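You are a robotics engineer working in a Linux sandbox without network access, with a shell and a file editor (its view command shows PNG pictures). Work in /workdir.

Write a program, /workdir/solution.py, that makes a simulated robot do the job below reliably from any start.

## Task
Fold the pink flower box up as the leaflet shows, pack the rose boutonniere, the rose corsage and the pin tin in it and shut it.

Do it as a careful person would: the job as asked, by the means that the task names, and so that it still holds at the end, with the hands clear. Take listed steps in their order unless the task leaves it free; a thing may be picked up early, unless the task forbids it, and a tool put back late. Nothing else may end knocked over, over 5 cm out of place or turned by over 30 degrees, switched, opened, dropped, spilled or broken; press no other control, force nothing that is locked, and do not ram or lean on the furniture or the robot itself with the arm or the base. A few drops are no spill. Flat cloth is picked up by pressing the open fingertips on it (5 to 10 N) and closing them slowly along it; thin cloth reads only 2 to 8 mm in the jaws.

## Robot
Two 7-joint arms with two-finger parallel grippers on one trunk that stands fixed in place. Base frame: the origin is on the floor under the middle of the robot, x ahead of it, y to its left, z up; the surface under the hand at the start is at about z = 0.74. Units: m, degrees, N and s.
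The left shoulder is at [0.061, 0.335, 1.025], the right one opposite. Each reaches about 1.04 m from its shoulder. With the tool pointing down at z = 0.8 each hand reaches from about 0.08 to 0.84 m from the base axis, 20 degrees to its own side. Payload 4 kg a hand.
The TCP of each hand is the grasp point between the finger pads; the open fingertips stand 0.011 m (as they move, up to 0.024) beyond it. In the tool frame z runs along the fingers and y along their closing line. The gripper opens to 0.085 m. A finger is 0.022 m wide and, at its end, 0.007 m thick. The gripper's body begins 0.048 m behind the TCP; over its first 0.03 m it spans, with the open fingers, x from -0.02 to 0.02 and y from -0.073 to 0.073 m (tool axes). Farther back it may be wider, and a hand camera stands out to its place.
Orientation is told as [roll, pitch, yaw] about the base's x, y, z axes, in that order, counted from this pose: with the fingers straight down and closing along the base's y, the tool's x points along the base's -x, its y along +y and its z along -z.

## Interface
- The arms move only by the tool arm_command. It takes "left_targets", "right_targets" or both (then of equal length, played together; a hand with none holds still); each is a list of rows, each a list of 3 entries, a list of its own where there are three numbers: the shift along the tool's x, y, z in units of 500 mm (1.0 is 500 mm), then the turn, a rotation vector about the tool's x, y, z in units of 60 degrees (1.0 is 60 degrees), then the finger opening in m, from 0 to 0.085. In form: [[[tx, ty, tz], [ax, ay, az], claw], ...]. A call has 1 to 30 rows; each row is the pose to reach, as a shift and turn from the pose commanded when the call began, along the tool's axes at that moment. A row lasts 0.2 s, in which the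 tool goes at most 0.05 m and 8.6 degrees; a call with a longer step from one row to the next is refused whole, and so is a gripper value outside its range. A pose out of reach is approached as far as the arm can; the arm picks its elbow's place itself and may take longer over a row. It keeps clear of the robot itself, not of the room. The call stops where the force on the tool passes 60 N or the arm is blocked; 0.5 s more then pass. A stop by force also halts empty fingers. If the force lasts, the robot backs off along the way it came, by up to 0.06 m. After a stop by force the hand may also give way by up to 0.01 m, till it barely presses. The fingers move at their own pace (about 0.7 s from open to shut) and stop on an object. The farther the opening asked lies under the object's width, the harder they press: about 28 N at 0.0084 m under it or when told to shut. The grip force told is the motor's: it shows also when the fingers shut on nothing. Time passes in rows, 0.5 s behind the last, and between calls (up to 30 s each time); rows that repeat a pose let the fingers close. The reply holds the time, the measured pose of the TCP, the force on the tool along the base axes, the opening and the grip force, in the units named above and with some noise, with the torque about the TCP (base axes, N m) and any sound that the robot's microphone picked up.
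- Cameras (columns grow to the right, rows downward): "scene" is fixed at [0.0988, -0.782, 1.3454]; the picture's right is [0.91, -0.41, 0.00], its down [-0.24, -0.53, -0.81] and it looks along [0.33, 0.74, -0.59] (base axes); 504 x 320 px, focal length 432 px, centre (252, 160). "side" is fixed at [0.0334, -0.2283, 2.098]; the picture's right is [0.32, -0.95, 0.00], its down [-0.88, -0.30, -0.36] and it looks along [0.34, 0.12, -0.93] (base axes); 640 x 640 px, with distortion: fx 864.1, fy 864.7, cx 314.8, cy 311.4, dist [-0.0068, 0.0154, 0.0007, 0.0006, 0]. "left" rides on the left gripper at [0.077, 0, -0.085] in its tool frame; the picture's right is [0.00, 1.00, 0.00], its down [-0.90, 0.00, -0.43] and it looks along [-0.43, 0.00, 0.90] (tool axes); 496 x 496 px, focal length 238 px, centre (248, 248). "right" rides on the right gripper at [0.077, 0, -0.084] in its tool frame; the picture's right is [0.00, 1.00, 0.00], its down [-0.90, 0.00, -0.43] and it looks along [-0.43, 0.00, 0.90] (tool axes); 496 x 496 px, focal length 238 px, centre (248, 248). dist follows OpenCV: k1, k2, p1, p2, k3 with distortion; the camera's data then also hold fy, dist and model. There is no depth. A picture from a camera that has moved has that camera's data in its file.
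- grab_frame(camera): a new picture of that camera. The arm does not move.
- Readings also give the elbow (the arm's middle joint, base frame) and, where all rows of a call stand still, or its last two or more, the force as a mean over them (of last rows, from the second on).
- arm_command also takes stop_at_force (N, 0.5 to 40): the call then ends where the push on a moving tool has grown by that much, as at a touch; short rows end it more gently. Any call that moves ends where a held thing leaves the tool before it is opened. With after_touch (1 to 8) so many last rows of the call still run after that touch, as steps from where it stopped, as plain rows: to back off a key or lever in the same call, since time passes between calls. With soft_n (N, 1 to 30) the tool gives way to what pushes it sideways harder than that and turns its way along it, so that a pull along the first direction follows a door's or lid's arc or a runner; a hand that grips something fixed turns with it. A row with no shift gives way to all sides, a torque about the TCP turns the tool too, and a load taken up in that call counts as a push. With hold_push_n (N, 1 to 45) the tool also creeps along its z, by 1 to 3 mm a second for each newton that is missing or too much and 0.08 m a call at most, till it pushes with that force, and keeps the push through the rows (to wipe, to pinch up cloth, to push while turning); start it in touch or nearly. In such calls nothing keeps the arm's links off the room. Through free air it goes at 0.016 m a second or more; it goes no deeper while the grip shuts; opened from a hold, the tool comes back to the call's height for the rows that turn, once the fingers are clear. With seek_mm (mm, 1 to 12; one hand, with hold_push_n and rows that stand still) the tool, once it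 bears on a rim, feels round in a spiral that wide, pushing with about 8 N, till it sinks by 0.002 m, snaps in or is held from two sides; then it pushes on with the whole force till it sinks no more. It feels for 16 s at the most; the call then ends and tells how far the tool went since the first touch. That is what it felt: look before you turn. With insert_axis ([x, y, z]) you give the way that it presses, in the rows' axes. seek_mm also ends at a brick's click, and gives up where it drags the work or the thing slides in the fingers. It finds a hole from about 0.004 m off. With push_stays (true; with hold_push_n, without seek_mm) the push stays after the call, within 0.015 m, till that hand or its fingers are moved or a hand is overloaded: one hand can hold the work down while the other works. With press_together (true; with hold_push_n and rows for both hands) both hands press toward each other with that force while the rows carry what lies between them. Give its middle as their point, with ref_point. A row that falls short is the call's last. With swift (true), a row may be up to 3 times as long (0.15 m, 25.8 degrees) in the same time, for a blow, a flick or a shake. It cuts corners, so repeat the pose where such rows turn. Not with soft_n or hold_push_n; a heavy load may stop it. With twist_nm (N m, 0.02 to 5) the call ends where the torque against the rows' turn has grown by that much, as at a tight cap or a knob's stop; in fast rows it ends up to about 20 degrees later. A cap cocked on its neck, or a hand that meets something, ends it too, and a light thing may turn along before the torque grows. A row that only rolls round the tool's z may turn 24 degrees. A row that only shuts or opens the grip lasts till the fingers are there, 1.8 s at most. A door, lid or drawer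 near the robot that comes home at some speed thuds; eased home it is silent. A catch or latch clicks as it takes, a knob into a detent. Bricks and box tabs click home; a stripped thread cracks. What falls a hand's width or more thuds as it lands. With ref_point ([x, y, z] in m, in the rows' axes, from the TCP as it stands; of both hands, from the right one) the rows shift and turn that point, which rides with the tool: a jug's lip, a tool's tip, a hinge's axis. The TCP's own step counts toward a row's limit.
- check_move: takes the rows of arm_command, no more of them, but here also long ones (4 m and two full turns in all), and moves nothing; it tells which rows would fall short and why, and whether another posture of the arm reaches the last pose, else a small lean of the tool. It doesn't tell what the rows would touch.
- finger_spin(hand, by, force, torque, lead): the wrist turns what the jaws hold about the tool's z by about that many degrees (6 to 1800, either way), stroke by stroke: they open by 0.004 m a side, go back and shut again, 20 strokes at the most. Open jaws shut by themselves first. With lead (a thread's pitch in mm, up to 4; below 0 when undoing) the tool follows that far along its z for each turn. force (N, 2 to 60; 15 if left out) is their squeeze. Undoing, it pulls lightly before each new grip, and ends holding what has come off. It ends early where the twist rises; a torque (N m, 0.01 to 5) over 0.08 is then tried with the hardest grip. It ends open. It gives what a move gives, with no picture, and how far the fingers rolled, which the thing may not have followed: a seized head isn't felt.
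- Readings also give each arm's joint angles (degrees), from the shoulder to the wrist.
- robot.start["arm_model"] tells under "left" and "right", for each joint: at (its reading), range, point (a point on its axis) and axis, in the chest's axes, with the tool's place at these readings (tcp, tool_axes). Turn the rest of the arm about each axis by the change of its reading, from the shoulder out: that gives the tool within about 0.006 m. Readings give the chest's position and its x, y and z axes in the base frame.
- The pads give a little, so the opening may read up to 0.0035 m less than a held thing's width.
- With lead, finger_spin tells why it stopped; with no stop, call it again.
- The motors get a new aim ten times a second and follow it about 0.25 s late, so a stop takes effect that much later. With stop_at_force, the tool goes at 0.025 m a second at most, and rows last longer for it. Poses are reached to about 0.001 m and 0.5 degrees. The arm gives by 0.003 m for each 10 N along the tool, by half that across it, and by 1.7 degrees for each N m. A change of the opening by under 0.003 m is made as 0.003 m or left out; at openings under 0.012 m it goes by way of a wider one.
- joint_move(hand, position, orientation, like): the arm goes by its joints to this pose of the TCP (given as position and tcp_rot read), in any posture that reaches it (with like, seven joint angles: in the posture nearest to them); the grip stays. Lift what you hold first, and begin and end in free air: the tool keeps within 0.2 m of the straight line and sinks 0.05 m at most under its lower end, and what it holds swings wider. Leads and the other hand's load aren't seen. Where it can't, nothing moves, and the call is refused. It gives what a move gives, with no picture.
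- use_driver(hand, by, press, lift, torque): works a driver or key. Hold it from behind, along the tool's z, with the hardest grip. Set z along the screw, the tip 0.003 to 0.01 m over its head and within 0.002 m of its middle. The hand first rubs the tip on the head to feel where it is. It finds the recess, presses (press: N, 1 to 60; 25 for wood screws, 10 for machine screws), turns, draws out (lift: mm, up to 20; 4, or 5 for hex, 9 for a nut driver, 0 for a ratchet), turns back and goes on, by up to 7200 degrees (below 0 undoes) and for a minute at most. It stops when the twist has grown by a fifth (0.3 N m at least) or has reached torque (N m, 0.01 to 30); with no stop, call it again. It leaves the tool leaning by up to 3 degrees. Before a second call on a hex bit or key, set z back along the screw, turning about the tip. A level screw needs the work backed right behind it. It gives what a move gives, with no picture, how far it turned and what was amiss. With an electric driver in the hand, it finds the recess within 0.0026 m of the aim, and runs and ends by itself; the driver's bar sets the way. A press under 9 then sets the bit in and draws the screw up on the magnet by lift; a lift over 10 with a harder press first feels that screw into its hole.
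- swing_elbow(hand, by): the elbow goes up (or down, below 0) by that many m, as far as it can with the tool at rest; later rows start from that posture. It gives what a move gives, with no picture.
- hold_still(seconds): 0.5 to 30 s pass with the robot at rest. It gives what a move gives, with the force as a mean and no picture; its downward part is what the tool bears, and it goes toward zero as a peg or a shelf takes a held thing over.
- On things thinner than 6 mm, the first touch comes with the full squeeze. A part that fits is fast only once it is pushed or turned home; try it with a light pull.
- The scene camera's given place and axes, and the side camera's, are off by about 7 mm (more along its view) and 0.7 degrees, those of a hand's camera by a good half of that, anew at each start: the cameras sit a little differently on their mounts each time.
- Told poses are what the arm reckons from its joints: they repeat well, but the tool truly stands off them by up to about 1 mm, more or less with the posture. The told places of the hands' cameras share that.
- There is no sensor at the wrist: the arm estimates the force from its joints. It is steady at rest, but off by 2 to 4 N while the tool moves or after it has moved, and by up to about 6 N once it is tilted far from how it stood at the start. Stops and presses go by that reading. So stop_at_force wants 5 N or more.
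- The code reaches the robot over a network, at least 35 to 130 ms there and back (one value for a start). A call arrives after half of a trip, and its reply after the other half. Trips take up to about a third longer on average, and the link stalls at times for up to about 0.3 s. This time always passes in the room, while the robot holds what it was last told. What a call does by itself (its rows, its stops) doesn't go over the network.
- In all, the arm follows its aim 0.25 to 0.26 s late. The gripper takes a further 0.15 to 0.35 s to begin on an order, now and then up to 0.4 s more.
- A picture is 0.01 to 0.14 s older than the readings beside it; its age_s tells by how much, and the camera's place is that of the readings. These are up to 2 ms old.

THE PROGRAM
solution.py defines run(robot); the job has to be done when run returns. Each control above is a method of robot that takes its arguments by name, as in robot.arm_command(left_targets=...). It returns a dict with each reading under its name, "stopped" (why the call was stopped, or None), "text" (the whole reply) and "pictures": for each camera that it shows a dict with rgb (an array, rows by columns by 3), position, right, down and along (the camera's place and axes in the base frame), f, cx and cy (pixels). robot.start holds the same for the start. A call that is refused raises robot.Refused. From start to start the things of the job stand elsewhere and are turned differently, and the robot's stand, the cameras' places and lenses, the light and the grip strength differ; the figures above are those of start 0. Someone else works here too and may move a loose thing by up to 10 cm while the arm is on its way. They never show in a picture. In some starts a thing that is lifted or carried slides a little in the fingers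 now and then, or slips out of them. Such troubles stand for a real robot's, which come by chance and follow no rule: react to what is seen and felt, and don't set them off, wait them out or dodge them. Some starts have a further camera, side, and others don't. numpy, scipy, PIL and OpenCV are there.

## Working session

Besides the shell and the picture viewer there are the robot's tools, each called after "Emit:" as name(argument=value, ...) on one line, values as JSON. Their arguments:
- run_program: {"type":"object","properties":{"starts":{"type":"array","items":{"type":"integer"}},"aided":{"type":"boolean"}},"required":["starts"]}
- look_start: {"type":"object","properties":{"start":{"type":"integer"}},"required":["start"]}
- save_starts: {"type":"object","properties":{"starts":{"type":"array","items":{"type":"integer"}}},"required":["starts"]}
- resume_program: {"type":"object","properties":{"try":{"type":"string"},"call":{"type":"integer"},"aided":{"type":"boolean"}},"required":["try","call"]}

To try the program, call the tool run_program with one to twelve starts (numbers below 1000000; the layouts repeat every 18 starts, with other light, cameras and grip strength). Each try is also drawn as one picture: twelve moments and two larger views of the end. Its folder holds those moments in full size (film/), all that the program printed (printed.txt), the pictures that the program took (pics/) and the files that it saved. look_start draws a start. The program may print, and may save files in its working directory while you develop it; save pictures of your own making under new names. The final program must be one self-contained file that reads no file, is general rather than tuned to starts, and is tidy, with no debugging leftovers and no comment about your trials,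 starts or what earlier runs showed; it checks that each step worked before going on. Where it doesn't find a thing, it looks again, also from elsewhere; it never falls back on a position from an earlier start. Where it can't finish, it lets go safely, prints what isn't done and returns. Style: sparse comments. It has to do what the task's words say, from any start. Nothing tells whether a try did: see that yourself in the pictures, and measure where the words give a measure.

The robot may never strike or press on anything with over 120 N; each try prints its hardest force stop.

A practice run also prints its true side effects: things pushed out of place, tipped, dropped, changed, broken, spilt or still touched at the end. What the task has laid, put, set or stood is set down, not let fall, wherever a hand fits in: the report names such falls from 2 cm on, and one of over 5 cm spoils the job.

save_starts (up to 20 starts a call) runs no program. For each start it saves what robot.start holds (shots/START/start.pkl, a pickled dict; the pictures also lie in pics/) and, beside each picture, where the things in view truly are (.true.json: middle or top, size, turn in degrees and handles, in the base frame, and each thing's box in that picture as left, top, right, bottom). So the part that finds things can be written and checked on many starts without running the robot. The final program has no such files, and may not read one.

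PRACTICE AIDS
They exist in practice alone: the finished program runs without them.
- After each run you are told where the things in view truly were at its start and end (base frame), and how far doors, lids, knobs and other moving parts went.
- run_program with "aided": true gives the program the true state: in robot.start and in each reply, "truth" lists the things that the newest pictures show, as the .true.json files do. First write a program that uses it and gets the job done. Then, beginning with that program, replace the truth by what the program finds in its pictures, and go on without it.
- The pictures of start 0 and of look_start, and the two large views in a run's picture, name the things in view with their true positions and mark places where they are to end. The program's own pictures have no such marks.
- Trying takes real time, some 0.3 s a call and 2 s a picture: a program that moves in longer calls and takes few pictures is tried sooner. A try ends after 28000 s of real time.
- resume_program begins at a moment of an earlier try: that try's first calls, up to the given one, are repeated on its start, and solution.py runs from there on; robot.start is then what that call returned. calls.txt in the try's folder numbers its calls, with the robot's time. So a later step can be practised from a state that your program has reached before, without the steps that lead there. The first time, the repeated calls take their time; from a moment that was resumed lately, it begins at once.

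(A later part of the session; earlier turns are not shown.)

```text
truly, at the end (base frame, m): pink flower box middle [0.463, 0.146, 0.741], turned 167.0 degrees; rose boutonniere middle [0.481, 0.141, 0.756], turned -13.0 degrees; pink flower box inside top [0.463, 0.144, 0.743], turned 167.0 degrees; rose corsage middle [0.473, 0.184, 0.758], turned 164.0 degrees; pin tin middle [0.454, 0.102, 0.753], turned 151.0 degrees; pink flower box wall top middle [0.481, 0.222, 0.8], turned to 81.0 degrees (shut 90.0, open 0.0); pink flower box right front ear middle [0.425, 0.235, 0.771], turned to 89.6 degrees (shut 90.0, open 0.0); pink flower box lid flap middle [0.479, 0.214, 0.776], turned to 88.0 degrees (shut 90.0, open 0.0); pink flower box front wall middle [0.481, 0.225, 0.771], turned to 89.6 degrees (shut 90.0, open 0.0); pink flower box inner wall middle [0.48, 0.219, 0.772], turned to 98.2 degrees (shut 90.0, open 0.0); pink flower box left front ear middle [0.537, 0.209, 0.771], turned to 89.6 degrees (shut 90.0, open 0.0); pink flower box lid middle [0.462, 0.139, 0.8], turned to 91.8 degrees (shut 90.0, open 0.0); pink flower box right lid wing middle [0.383, 0.16, 0.778], turned to 91.7 degrees (shut 90.0, open 0.0); pink flower box right side middle [0.379, 0.165, 0.771], turned to 89.4 degrees (shut 90.0, open 0.0)
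truly, parts that move: pink flower box lid flap turns from 90 (shut) to 0 (open) degrees: 0 at the start, 0 to 116.6 on the way, 88 at the end; pink flower box right side turns from 90 (shut) to 0 (open) degrees: -0 at the start, -0 to 159.8 on the way, 89.4 at the end; pink flower box right front ear turns from 90 (shut) to 0 (open) degrees: -0 at the start, -74 to 145.7 on the way, 89.6 at the end; pink flower box left lid wing turns from 90 (shut) to 0 (open) degrees: 0 at the start, 0 to 155.8 on the way, 91.6 at the end; pink flower box front wall turns from 90 (shut) to 0 (open) degrees: -0 at the start, -0.1 to 90.4 on the way, 89.6 at the end; pink flower box lid turns from 90 (shut) to 0 (open) degrees: 0 at the start, -0.2 to 91.8 on the way, 91.8 at the end; pink flower box right back ear turns from 90 (shut) to 0 (open) degrees: 0 at the start, -74 to 144.3 on the way, 89.5 at the end; pink flower box wall top turns from 90 (shut) to 0 (open) degrees: -0 at the start, -0 to 98 on the way, 81 at the end
The box is folded, packed and shut.

start 7205: the program ran to its end; ended at 1005 s after 592 calls; force stops 0; side effects: none; picture: runs/092_start7205/film.png
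truly, at the start (base frame, m): pink flower box middle [0.374, 0.155, 0.741], turned -166.0 degrees; rose boutonniere middle [0.636, -0.195, 0.753], turned -22.0 degrees; pink flower box inside top [0.374, 0.154, 0.743], turned -166.0 degrees; rose corsage middle [0.452, 0.417, 0.755], turned 20.0 degrees; pin tin middle [0.405, -0.307, 0.75], turned -27.0 degrees; pink flower box left front ear middle [0.46, 0.288, 0.741], turned to -0.0 degrees (shut 90.0, open 0.0); pink flower box lid flap middle [0.451, -0.152, 0.741], turned to 0.0 degrees (shut 90.0, open 0.0); pink flower box left side middle [0.486, 0.183, 0.741], turned to -0.0 degrees (shut 90.0, open 0.0); pink flower box front wall middle [0.347, 0.263, 0.741], turned to -0.0 degrees (shut 90.0, open 0.0); pink flower box wall top middle [0.339, 0.294, 0.741], turned to -0.0 degrees (shut 90.0, open 0.0); pink flower box lid middle [0.426, -0.055, 0.741], turned to 0.0 degrees (shut 90.0, open 0.0); pink flower box inner wall middle [0.331, 0.325, 0.741], turned to -0.0 degrees (shut 90.0, open 0.0); pink flower box right lid wing middle [0.326, -0.083, 0.741], turned to 0.0 degrees (shut 90.0, open 0.0); pink flower box left lid wing middle [0.528, -0.033, 0.741], turned to 0.0 degrees (shut 90.0, open 0.0); flower box leaflet middle [0.75, 0.205, 0.873], turned -102.0 degrees; pink flower box left back ear middle [0.512, 0.079, 0.741], turned to 0.0 degrees (shut 90.0, open 0.0)
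truly, at the end (base frame, m): pink flower box middle [0.399, 0.085, 0.741], turned 170.0 degrees; rose boutonniere middle [0.418, 0.08, 0.756], turned -10.0 degrees; pink flower box inside top [0.399, 0.084, 0.743], turned 170.0 degrees; rose corsage middle [0.406, 0.121, 0.758], turned -14.0 degrees; pin tin middle [0.39, 0.041, 0.753], turned 93.0 degrees; pink flower box wall top middle [0.413, 0.163, 0.8], turned to 81.6 degrees (shut 90.0, open 0.0); pink flower box front wall middle [0.413, 0.166, 0.771], turned to 89.6 degrees (shut 90.0, open 0.0); pink flower box right front ear middle [0.356, 0.173, 0.771], turned to 89.6 degrees (shut 90.0, open 0.0); pink flower box lid flap middle [0.411, 0.155, 0.776], turned to 88.0 degrees (shut 90.0, open 0.0); pink flower box inner wall middle [0.412, 0.159, 0.772], turned to 97.6 degrees (shut 90.0, open 0.0); pink flower box left back ear middle [0.442, -0.002, 0.771], turned to 89.5 degrees (shut 90.0, open 0.0); pink flower box back wall middle [0.385, 0.004, 0.771], turned to 87.8 degrees (shut 90.0, open 0.0); pink flower box left front ear middle [0.469, 0.153, 0.771], turned to 89.6 degrees (shut 90.0, open 0.0); pink flower box right back ear middle [0.329, 0.018, 0.771], turned to 89.5 degrees (shut 90.0, open 0.0)
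truly, parts that move: pink flower box left front ear turns from 90 (shut) to 0 (open) degrees: -0 at the start, -71.3 to 144.4 on the way, 89.6 at the end; pink flower box lid flap turns from 90 (shut) to 0 (open) degrees: 0 at the start, 0 to 116.2 on the way, 88 at the end; pink flower box left side turns from 90 (shut) to 0 (open) degrees: -0 at the start, -0 to 158.9 on the way, 89.4 at the end; pink flower box front wall turns from 90 (shut) to 0 (open) degrees: -0 at the start, -0 to 90.5 on the way, 89.6 at the end; pink flower box wall top turns from 90 (shut) to 0 (open) degrees: -0 at the start, -0 to 98.1 on the way, 81.6 at the end; pink flower box lid turns from 90 (shut) to 0 (open) degrees: 0 at the start, -0.2 to 91.8 on the way, 91.8 at the end; pink flower box inner wall turns from 90 (shut) to 0 (open) degrees: -0 at the start, -0 to 109.4 on the way, 97.6 at the end; pink flower box right lid wing turns from 90 (shut) to 0 (open) degrees: 0 at the start, 0 to 158 on the way, 92.8 at the end
The box is folded, packed and shut.

start 7209: the program ran to its end; ended at 1056 s after 606 calls; force stops 0; side effects: none; picture: runs/092_start7209/film.png
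truly, at the start (base frame, m): pink flower box middle [0.34, -0.202, 0.741], turned -13.0 degrees; rose boutonniere middle [0.489, -0.494, 0.753], turned -27.0 degrees; pink flower box inside top [0.34, -0.2, 0.743], turned -13.0 degrees; rose corsage middle [0.322, 0.243, 0.755], turned 139.0 degrees; pin tin middle [0.586, -0.463, 0.75], turned 84.0 degrees; pink flower box lid middle [0.39, 0.009, 0.741], turned to 0.0 degrees (shut 90.0, open 0.0); pink flower box back wall middle [0.365, -0.094, 0.741], turned to -0.0 degrees (shut 90.0, open 0.0); pink flower box left lid wing middle [0.289, 0.036, 0.741], turned to 0.0 degrees (shut 90.0, open 0.0); pink flower box right lid wing middle [0.492, -0.012, 0.741], turned to 0.0 degrees (shut 90.0, open 0.0); pink flower box left back ear middle [0.252, -0.07, 0.741], turned to 0.0 degrees (shut 90.0, open 0.0); pink flower box lid flap middle [0.413, 0.107, 0.741], turned to 0.0 degrees (shut 90.0, open 0.0); pink flower box right back ear middle [0.477, -0.123, 0.741], turned to 0.0 degrees (shut 90.0, open 0.0); pink flower box left side middle [0.227, -0.175, 0.741], turned to -0.0 degrees (shut 90.0, open 0.0); pink flower box right side middle [0.453, -0.228, 0.741], turned to -0.0 degrees (shut 90.0, open 0.0); pink flower box right front ear middle [0.428, -0.333, 0.741], turned to -0.0 degrees (shut 90.0, open 0.0); pink flower box inner wall middle [0.3, -0.372, 0.741], turned to -0.0 degrees (shut 90.0, open 0.0)
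truly, at the end (base frame, m): pink flower box middle [0.394, -0.094, 0.741], turned -8.0 degrees; rose boutonniere middle [0.413, -0.095, 0.756], turned -8.0 degrees; pink flower box inside top [0.394, -0.093, 0.743], turned -8.0 degrees; rose corsage middle [0.389, -0.135, 0.758], turned -3.0 degrees; pin tin middle [0.401, -0.046, 0.753], turned -156.0 degrees; pink flower box wall top middle [0.384, -0.172, 0.8], turned to 81.7 degrees (shut 90.0, open 0.0); pink flower box right front ear middle [0.441, -0.179, 0.771], turned to 89.6 degrees (shut 90.0, open 0.0); pink flower box front wall middle [0.383, -0.175, 0.771], turned to 89.6 degrees (shut 90.0, open 0.0); pink flower box lid flap middle [0.385, -0.164, 0.776], turned to 87.9 degrees (shut 90.0, open 0.0); pink flower box inner wall middle [0.384, -0.168, 0.772], turned to 97.5 degrees (shut 90.0, open 0.0); pink flower box back wall middle [0.405, -0.012, 0.771], turned to 87.8 degrees (shut 90.0, open 0.0); pink flower box left front ear middle [0.327, -0.164, 0.771], turned to 89.6 degrees (shut 90.0, open 0.0); pink flower box left back ear middle [0.348, -0.009, 0.771], turned to 89.5 degrees (shut 90.0, open 0.0); pink flower box right back ear middle [0.461, -0.024, 0.771], turned to 89.5 degrees (shut 90.0, open 0.0); pink flower box lid middle [0.395, -0.087, 0.8], turned to 91.8 degrees (shut 90.0, open 0.0)
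truly, parts that move: pink flower box lid turns from 90 (shut) to 0 (open) degrees: 0 at the start, -0.4 to 91.8 on the way, 91.8 at the end; pink flower box back wall turns from 90 (shut) to 0 (open) degrees: -0 at the start, -0 to 90.4 on the way, 87.8 at the end; pink flower box left lid wing turns from 90 (shut) to 0 (open) degrees: 0 at the start, 0 to 157.6 on the way, 92.7 at the end; pink flower box right lid wing turns from 90 (shut) to 0 (open) degrees: 0 at the start, 0 to 155 on the way, 91.4 at the end; pink flower box left back ear turns from 90 (shut) to 0 (open) degrees: 0 at the start, -74.4 to 143.9 on the way, 89.5 at the end; pink flower box lid flap turns from 90 (shut) to 0 (open) degrees: 0 at the start, 0 to 118.3 on the way, 87.9 at the end; pink flower box right back ear turns from 90 (shut) to 0 (open) degrees: 0 at the start, -70.1 to 143.5 on the way, 89.5 at the end; pink flower box left side turns from 90 (shut) to 0 (open) degrees: -0 at the start, -0 to 159.9 on the way, 89.3 at the end
The box is folded, packed and shut.

start 7211: the program ran to its end; ended at 990 s after 586 calls; force stops 0; side effects: none; picture: runs/092_start7211/film.png
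truly, at the start (base frame, m): pink flower box middle [0.562, -0.049, 0.741], turned 9.0 degrees; rose boutonniere middle [0.561, -0.289, 0.753], turned -17.0 degrees; pink flower box inside top [0.562, -0.047, 0.743], turned 9.0 degrees; rose corsage middle [0.566, 0.363, 0.755], turned 153.0 degrees; pin tin middle [0.578, -0.418, 0.75], turned 82.0 degrees; pink flower box inner wall middle [0.589, -0.222, 0.741], turned to -0.0 degrees (shut 90.0, open 0.0); pink flower box wall top middle [0.584, -0.19, 0.741], turned to -0.0 degrees (shut 90.0, open 0.0); pink flower box lid middle [0.53, 0.165, 0.741], turned to 0.0 degrees (shut 90.0, open 0.0); pink flower box front wall middle [0.579, -0.158, 0.741], turned to -0.0 degrees (shut 90.0, open 0.0); pink flower box left front ear middle [0.464, -0.173, 0.741], turned to -0.0 degrees (shut 90.0, open 0.0); pink flower box lid flap middle [0.514, 0.265, 0.741], turned to 0.0 degrees (shut 90.0, open 0.0); pink flower box left lid wing middle [0.426, 0.152, 0.741], turned to 0.0 degrees (shut 90.0, open 0.0); pink flower box right lid wing middle [0.632, 0.184, 0.741], turned to 0.0 degrees (shut 90.0, open 0.0); pink flower box back wall middle [0.545, 0.061, 0.741], turned to -0.0 degrees (shut 90.0, open 0.0); pink flower box left back ear middle [0.432, 0.04, 0.741], turned to 0.0 degrees (shut 90.0, open 0.0); pink flower box right front ear middle [0.693, -0.138, 0.741], turned to -0.0 degrees (shut 90.0, open 0.0)
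truly, at the end (base frame, m): pink flower box middle [0.458, -0.052, 0.741], turned -1.0 degrees; rose boutonniere middle [0.475, -0.051, 0.756], turned -1.0 degrees; pink flower box inside top [0.458, -0.05, 0.743], turned -1.0 degrees; rose corsage middle [0.455, -0.09, 0.758], turned 4.0 degrees; pin tin middle [0.458, 0.0, 0.753], turned -157.0 degrees; pink flower box wall top middle [0.457, -0.131, 0.8], turned to 81.9 degrees (shut 90.0, open 0.0); pink flower box front wall middle [0.457, -0.134, 0.771], turned to 89.6 degrees (shut 90.0, open 0.0); pink flower box left front ear middle [0.4, -0.13, 0.771], turned to 89.6 degrees (shut 90.0, open 0.0); pink flower box back wall middle [0.459, 0.031, 0.771], turned to 87.8 degrees (shut 90.0, open 0.0); pink flower box left back ear middle [0.402, 0.027, 0.771], turned to 89.5 degrees (shut 90.0, open 0.0); pink flower box lid flap middle [0.457, -0.122, 0.776], turned to 88.0 degrees (shut 90.0, open 0.0); pink flower box inner wall middle [0.457, -0.127, 0.772], turned to 97.3 degrees (shut 90.0, open 0.0); pink flower box right front ear middle [0.514, -0.131, 0.771], turned to 89.6 degrees (shut 90.0, open 0.0); pink flower box right back ear middle [0.517, 0.025, 0.771], turned to 89.5 degrees (shut 90.0, open 0.0)
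truly, parts that move: pink flower box inner wall turns from 90 (shut) to 0 (open) degrees: -0 at the start, -0 to 109 on the way, 97.3 at the end; pink flower box wall top turns from 90 (shut) to 0 (open) degrees: -0 at the start, -0 to 98.1 on the way, 81.9 at the end; pink flower box lid turns from 90 (shut) to 0 (open) degrees: 0 at the start, -0.4 to 91.8 on the way, 91.8 at the end; pink flower box front wall turns from 90 (shut) to 0 (open) degrees: -0 at the start, -0.1 to 90.5 on the way, 89.6 at the end; pink flower box left front ear turns from 90 (shut) to 0 (open) degrees: -0 at the start, -74.3 to 146.2 on the way, 89.6 at the end; pink flower box lid flap turns from 90 (shut) to 0 (open) degrees: 0 at the start, 0 to 116.6 on the way, 88 at the end; pink flower box left lid wing turns from 90 (shut) to 0 (open) degrees: 0 at the start, 0 to 156.9 on the way, 92.3 at the end; pink flower box right lid wing turns from 90 (shut) to 0 (open) degrees: 0 at the start, 0 to 155.6 on the way, 91.4 at the end
The box is folded, packed and shut.

start 7213: the program ran to its end; ended at 985 s after 598 calls; force stops 0; side effects: none; picture: runs/092_start7213/film.png
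truly, at the start (base frame, m): pink flower box middle [0.437, -0.072, 0.741], turned 8.0 degrees; rose boutonniere middle [0.556, -0.389, 0.753], turned -29.0 degrees; pink flower box inside top [0.436, -0.071, 0.743], turned 8.0 degrees; rose corsage middle [0.459, 0.351, 0.755], turned -93.0 degrees; pin tin middle [0.297, -0.38, 0.75], turned 111.0 degrees; pink flower box back wall middle [0.421, 0.037, 0.741], turned to -0.0 degrees (shut 90.0, open 0.0); pink flower box left back ear middle [0.307, 0.018, 0.741], turned to 0.0 degrees (shut 90.0, open 0.0); pink flower box lid middle [0.406, 0.142, 0.741], turned to 0.0 degrees (shut 90.0, open 0.0); pink flower box left lid wing middle [0.302, 0.131, 0.741], turned to 0.0 degrees (shut 90.0, open 0.0); pink flower box left side middle [0.322, -0.089, 0.741], turned to -0.0 degrees (shut 90.0, open 0.0); pink flower box right back ear middle [0.536, 0.05, 0.741], turned to 0.0 degrees (shut 90.0, open 0.0); pink flower box inner wall middle [0.461, -0.246, 0.741], turned to -0.0 degrees (shut 90.0, open 0.0); pink flower box right lid wing middle [0.509, 0.16, 0.741], turned to 0.0 degrees (shut 90.0, open 0.0); pink flower box wall top middle [0.457, -0.214, 0.741], turned to -0.0 degrees (shut 90.0, open 0.0); pink flower box right side middle [0.551, -0.056, 0.741], turned to -0.0 degrees (shut 90.0, open 0.0); pink flower box front wall middle [0.452, -0.182, 0.741], turned to -0.0 degrees (shut 90.0, open 0.0)
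truly, at the end (base frame, m): pink flower box middle [0.433, -0.068, 0.741], turned 3.0 degrees; rose boutonniere middle [0.451, -0.064, 0.756], turned 3.0 degrees; pink flower box inside top [0.433, -0.067, 0.743], turned 3.0 degrees; rose corsage middle [0.434, -0.104, 0.758], turned -176.0 degrees; pin tin middle [0.431, -0.016, 0.753], turned -131.0 degrees; pink flower box wall top middle [0.437, -0.147, 0.8], turned to 81.3 degrees (shut 90.0, open 0.0); pink flower box front wall middle [0.437, -0.15, 0.771], turned to 89.6 degrees (shut 90.0, open 0.0); pink flower box back wall middle [0.429, 0.014, 0.771], turned to 87.8 degrees (shut 90.0, open 0.0); pink flower box left front ear middle [0.379, -0.15, 0.771], turned to 89.6 degrees (shut 90.0, open 0.0); pink flower box lid flap middle [0.436, -0.139, 0.776], turned to 88.0 degrees (shut 90.0, open 0.0); pink flower box inner wall middle [0.436, -0.143, 0.772], turned to 98.0 degrees (shut 90.0, open 0.0); pink flower box right back ear middle [0.486, 0.013, 0.771], turned to 89.5 degrees (shut 90.0, open 0.0); pink flower box left back ear middle [0.371, 0.007, 0.771], turned to 89.5 degrees (shut 90.0, open 0.0); pink flower box right front ear middle [0.494, -0.144, 0.771], turned to 89.6 degrees (shut 90.0, open 0.0); pink flower box lid middle [0.432, -0.061, 0.8], turned to 91.8 degrees (shut 90.0, open 0.0)
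truly, parts that move: pink flower box back wall turns from 90 (shut) to 0 (open) degrees: -0 at the start, -0.1 to 90.4 on the way, 87.8 at the end; pink flower box left back ear turns from 90 (shut) to 0 (open) degrees: 0 at the start, -74.4 to 144.2 on the way, 89.5 at the end; pink flower box lid turns from 90 (shut) to 0 (open) degrees: 0 at the start, -0.5 to 91.8 on the way, 91.8 at the end; pink flower box left lid wing turns from 90 (shut) to 0 (open) degrees: 0 at the start, 0 to 157.1 on the way, 92.3 at the end; pink flower box left side turns from 90 (shut) to 0 (open) degrees: -0 at the start, -0 to 159.9 on the way, 89.3 at the end; pink flower box right back ear turns from 90 (shut) to 0 (open) degrees: 0 at the start, -68.4 to 143.7 on the way, 89.5 at the end; pink flower box inner wall turns from 90 (shut) to 0 (open) degrees: -0 at the start, -0 to 109 on the way, 98 at the end; pink flower box right lid wing turns from 90 (shut) to 0 (open) degrees: 0 at the start, 0 to 155.2 on the way, 91.2 at the end
The box is folded, packed and shut.

start 7214: the program ran to its end; ended at 982 s after 590 calls; force stops 0; side effects: none; picture: runs/092_start7214/film.png
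truly, at the start (base frame, m): pink flower box middle [0.578, -0.064, 0.741], turned 23.0 degrees; rose boutonniere middle [0.45, -0.332, 0.753], turned -33.0 degrees; pink flower box inside top [0.578, -0.063, 0.743], turned 23.0 degrees; rose corsage middle [0.554, 0.435, 0.755], turned 76.0 degrees; pin tin middle [0.627, -0.435, 0.75], turned -116.0 degrees; pink flower box lid middle [0.493, 0.134, 0.741], turned to 0.0 degrees (shut 90.0, open 0.0); pink flower box right lid wing middle [0.587, 0.179, 0.741], turned to 0.0 degrees (shut 90.0, open 0.0); pink flower box back wall middle [0.534, 0.037, 0.741], turned to -0.0 degrees (shut 90.0, open 0.0); pink flower box lid flap middle [0.453, 0.227, 0.741], turned to 0.0 degrees (shut 90.0, open 0.0); pink flower box right back ear middle [0.642, 0.08, 0.741], turned to 0.0 degrees (shut 90.0, open 0.0); pink flower box left lid wing middle [0.395, 0.096, 0.741], turned to 0.0 degrees (shut 90.0, open 0.0); pink flower box left back ear middle [0.43, -0.012, 0.741], turned to 0.0 degrees (shut 90.0, open 0.0); pink flower box left front ear middle [0.515, -0.209, 0.741], turned to -0.0 degrees (shut 90.0, open 0.0); pink flower box right side middle [0.685, -0.019, 0.741], turned to -0.0 degrees (shut 90.0, open 0.0); pink flower box inner wall middle [0.648, -0.225, 0.741], turned to -0.0 degrees (shut 90.0, open 0.0); pink flower box left side middle [0.472, -0.11, 0.741], turned to -0.0 degrees (shut 90.0, open 0.0)
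truly, at the end (base frame, m): pink flower box middle [0.453, -0.062, 0.741], turned -1.0 degrees; rose boutonniere middle [0.471, -0.062, 0.756], turned 0.0 degrees; pink flower box inside top [0.453, -0.061, 0.743], turned -1.0 degrees; rose corsage middle [0.453, -0.103, 0.758], turned 4.0 degrees; pin tin middle [0.453, -0.013, 0.753], turned 6.0 degrees; pink flower box wall top middle [0.452, -0.141, 0.8], turned to 81.3 degrees (shut 90.0, open 0.0); pink flower box front wall middle [0.452, -0.144, 0.771], turned to 89.6 degrees (shut 90.0, open 0.0); pink flower box left front ear middle [0.395, -0.14, 0.771], turned to 89.6 degrees (shut 90.0, open 0.0); pink flower box lid flap middle [0.452, -0.133, 0.776], turned to 88.0 degrees (shut 90.0, open 0.0); pink flower box back wall middle [0.454, 0.02, 0.771], turned to 87.8 degrees (shut 90.0, open 0.0); pink flower box inner wall middle [0.452, -0.137, 0.772], turned to 97.9 degrees (shut 90.0, open 0.0); pink flower box left back ear middle [0.397, 0.017, 0.771], turned to 89.5 degrees (shut 90.0, open 0.0); pink flower box right front ear middle [0.509, -0.142, 0.771], turned to 89.6 degrees (shut 90.0, open 0.0); pink flower box right back ear middle [0.512, 0.015, 0.771], turned to 89.5 degrees (shut 90.0, open 0.0)
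truly, parts that move: pink flower box lid turns from 90 (shut) to 0 (open) degrees: 0 at the start, -0.2 to 91.8 on the way, 91.8 at the end; pink flower box right lid wing turns from 90 (shut) to 0 (open) degrees: 0 at the start, 0 to 154.5 on the way, 90.8 at the end; pink flower box back wall turns from 90 (shut) to 0 (open) degrees: -0 at the start, -0 to 90.4 on the way, 87.8 at the end; pink flower box lid flap turns from 90 (shut) to 0 (open) degrees: 0 at the start, 0 to 117.4 on the way, 88 at the end; pink flower box right back ear turns from 90 (shut) to 0 (open) degrees: 0 at the start, -68.1 to 145.9 on the way, 89.5 at the end; pink flower box left lid wing turns from 90 (shut) to 0 (open) degrees: 0 at the start, 0 to 157.1 on the way, 92.1 at the end; pink flower box left back ear turns from 90 (shut) to 0 (open) degrees: 0 at the start, -73.9 to 143.9 on the way, 89.5 at the end; pink flower box left front ear turns from 90 (shut) to 0 (open) degrees: -0 at the start, -74 to 145.5 on the way, 89.6 at the end
The box is folded, packed and shut.

start 7217: the program ran to its end; ended at 1004 s after 593 calls; force stops 0; side effects: none; picture: runs/092_start7217/film.png
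truly, at the start (base frame, m): pink flower box middle [0.61, 0.079, 0.741], turned -174.0 degrees; rose boutonniere middle [0.724, -0.297, 0.753], turned -3.0 degrees; pink flower box inside top [0.61, 0.077, 0.743], turned -174.0 degrees; rose corsage middle [0.718, 0.47, 0.755], turned -47.0 degrees; pin tin middle [0.8, -0.382, 0.75], turned 142.0 degrees; pink flower box right lid wing middle [0.528, -0.151, 0.741], turned to 0.0 degrees (shut 90.0, open 0.0); pink flower box lid flap middle [0.642, -0.237, 0.741], turned to 0.0 degrees (shut 90.0, open 0.0); pink flower box right front ear middle [0.484, 0.174, 0.741], turned to -0.0 degrees (shut 90.0, open 0.0); pink flower box right side middle [0.495, 0.067, 0.741], turned to -0.0 degrees (shut 90.0, open 0.0); pink flower box lid middle [0.632, -0.137, 0.741], turned to 0.0 degrees (shut 90.0, open 0.0); pink flower box right back ear middle [0.506, -0.04, 0.741], turned to 0.0 degrees (shut 90.0, open 0.0); pink flower box front wall middle [0.598, 0.189, 0.741], turned to -0.0 degrees (shut 90.0, open 0.0); pink flower box wall top middle [0.595, 0.221, 0.741], turned to -0.0 degrees (shut 90.0, open 0.0); pink flower box inner wall middle [0.592, 0.253, 0.741], turned to -0.0 degrees (shut 90.0, open 0.0); pink flower box back wall middle [0.621, -0.032, 0.741], turned to -0.0 degrees (shut 90.0, open 0.0); pink flower box left lid wing middle [0.736, -0.129, 0.741], turned to 0.0 degrees (shut 90.0, open 0.0)
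truly, at the end (base frame, m): pink flower box middle [0.498, 0.062, 0.741], turned -178.0 degrees; rose boutonniere middle [0.515, 0.06, 0.756], turned 3.0 degrees; rose corsage middle [0.496, 0.1, 0.758], turned 179.0 degrees; pin tin middle [0.5, 0.019, 0.753], turned 21.0 degrees; pink flower box wall top middle [0.495, 0.14, 0.8], turned to 81.2 degrees (shut 90.0, open 0.0); pink flower box right front ear middle [0.438, 0.138, 0.771], turned to 89.6 degrees (shut 90.0, open 0.0); pink flower box front wall middle [0.495, 0.143, 0.771], turned to 89.6 degrees (shut 90.0, open 0.0); pink flower box lid flap middle [0.495, 0.132, 0.776], turned to 88.0 degrees (shut 90.0, open 0.0); pink flower box inner wall middle [0.495, 0.136, 0.772], turned to 98.0 degrees (shut 90.0, open 0.0); pink flower box back wall middle [0.501, -0.021, 0.771], turned to 87.8 degrees (shut 90.0, open 0.0); pink flower box left front ear middle [0.552, 0.142, 0.771], turned to 89.6 degrees (shut 90.0, open 0.0); pink flower box left back ear middle [0.558, -0.015, 0.771], turned to 89.5 degrees (shut 90.0, open 0.0)
truly, parts that move: pink flower box right lid wing turns from 90 (shut) to 0 (open) degrees: 0 at the start, 0 to 157.3 on the way, 92.5 at the end; pink flower box lid flap turns from 90 (shut) to 0 (open) degrees: 0 at the start, 0 to 115.6 on the way, 88 at the end; pink flower box right front ear turns from 90 (shut) to 0 (open) degrees: -0 at the start, -74.3 to 144.1 on the way, 89.6 at the end; pink flower box right side turns from 90 (shut) to 0 (open) degrees: -0 at the start, -0 to 159.8 on the way, 89.8 at the end; pink flower box lid turns from 90 (shut) to 0 (open) degrees: 0 at the start, -0.3 to 91.8 on the way, 91.8 at the end; pink flower box right back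 ear turns from 90 (shut) to 0 (open) degrees: 0 at the start, -74.3 to 145.7 on the way, 89.5 at the end; pink flower box front wall turns from 90 (shut) to 0 (open) degrees: -0 at the start, -0 to 90.4 on the way, 89.6 at the end; pink flower box wall top turns from 90 (shut) to 0 (open) degrees: -0 at the start, -0 to 98.1 on the way, 81.2 at the end
The box is folded, packed and shut.
```

```bash
cd /workdir && cmp solution.py runs/092_start7217/solution.py && cmp solution.py runs/091_start281/solution.py && echo same; cat runs/092_start*/printed.txt | sort | uniq -c; grep -n "print(" solution.py; tail -32 solution.py; python3 - <<'E'
import glob,os,cv2,numpy as np
t=[]
for d in sorted(glob.glob('runs/091_start*')+glob.glob('runs/092_start*')):
    p=sorted(glob.glob(d+'/film/*.png'))[-1]
    im=cv2.resize(cv2.imread(p),(320,200)); cv2.putText(im,d.split('start')[1],(5,190),0,0.6,(0,0,255),2); t.append(im)
cv2.imwrite('pics/final_ends.png',np.vstack([np.hstack(t[i:i+4]) for i in range(0,24,4)]))
E
```

```text
same
     12 The box is folded, packed and shut.
881:                print("Trouble in %s: %s" % (name, trouble))
1216:                print("The %s stays in the tray as it fell." % item.name)
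1296:            print("Trouble in letting go:", trouble)
1305:            print("Not done: " + ", ".join(dict.fromkeys(name for name, _ in steps[n:])))
1307:    print("The box is folded, packed and shut.")
        if down:
            self.nudge(F, (0, 0, -4))
            A.robot.hold_still(seconds=10)
        self.rise(F, 200)
        self.rise(B, 200)
        views = self.survey()
        box, angles, found = self.fit(views, self.box, {**self.angles, "back": 88, "lid": 91, "flap": 89})
        card, seen = sum(view.shows_out(box, angles, {"back": 86, "lid": 75, "flap": 50}) for view in views)
        if not down or found < 0.6 or card >= 0.3 * seen:
            raise Trouble("the lid hasn't stayed shut")

    def let_go(self):
        A = self.arms
        try:
            if self.arms.carrier:
                p, R = A.cmd[self.arms.carrier]
                A.move({self.arms.carrier: [(np.array([p[0], p[1], TABLE + 0.026]), R, A.claw[self.arms.carrier])]}, touch=True, stop_at_force=7)
                A.grip(self.arms.carrier, min(OPEN, A.gap(self.arms.carrier) + 0.012))
            self.withdraw()
        except (Trouble, A.robot.Refused) as trouble:
            print("Trouble in letting go:", trouble)


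def run(robot):
    job = Job(robot)
    steps = job.steps()
    for n, (name, step) in enumerate(steps):
        if not job.attempt(name, step):
            job.let_go()
            print("Not done: " + ", ".join(dict.fromkeys(name for name, _ in steps[n:])))
            return
    print("The box is folded, packed and shut.")
```

View /workdir/pics/final_ends.png

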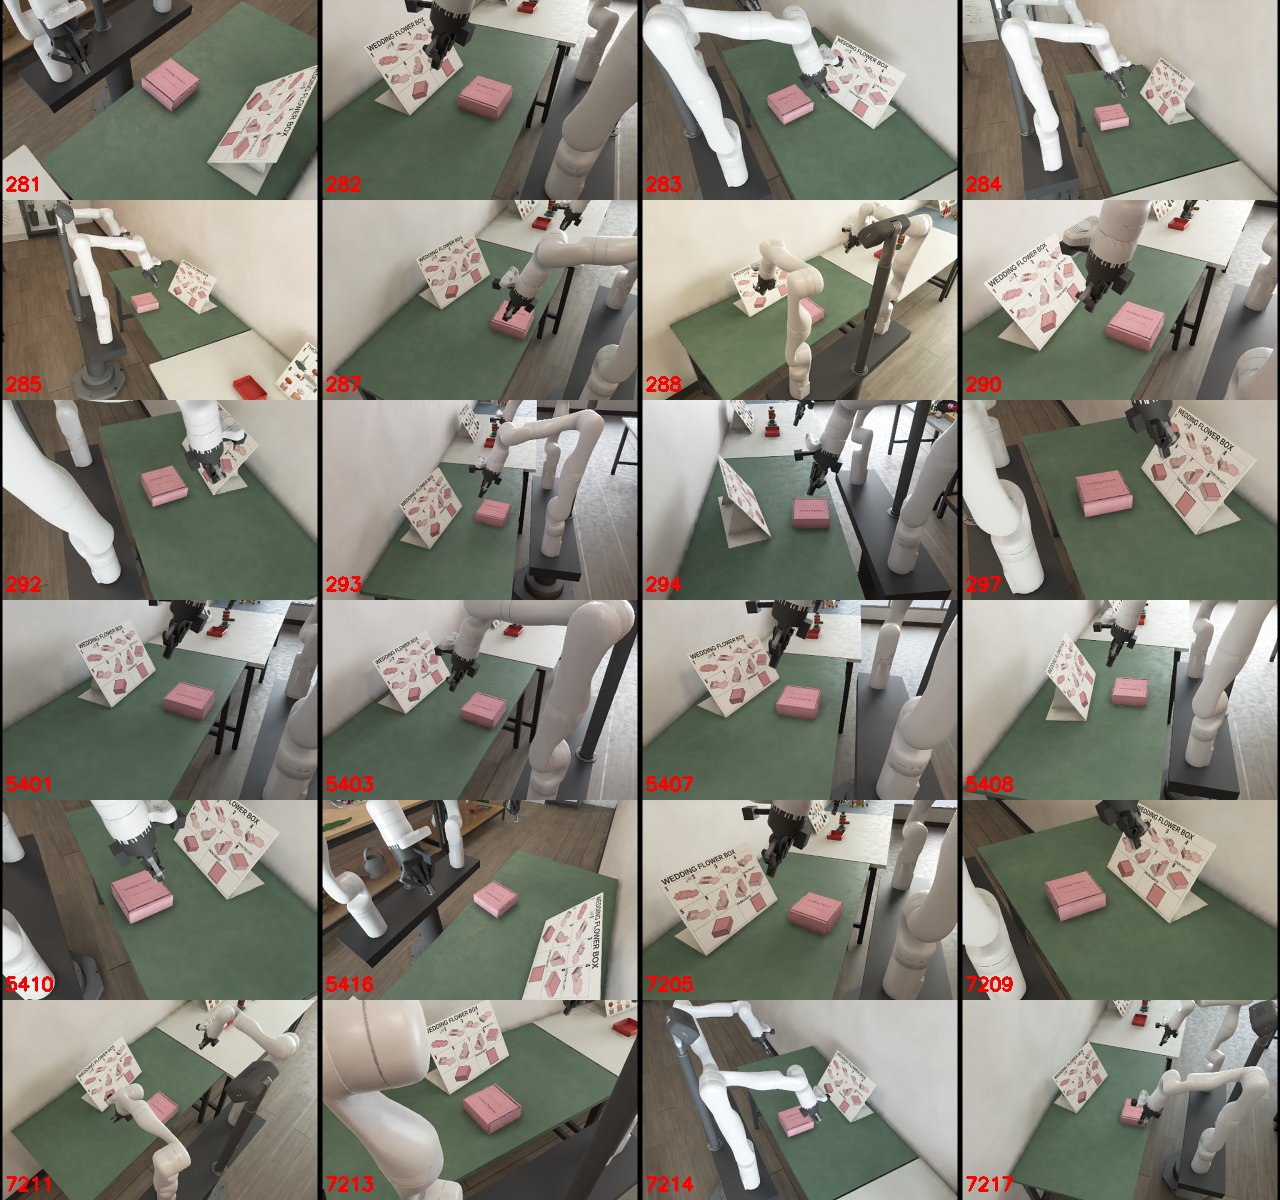

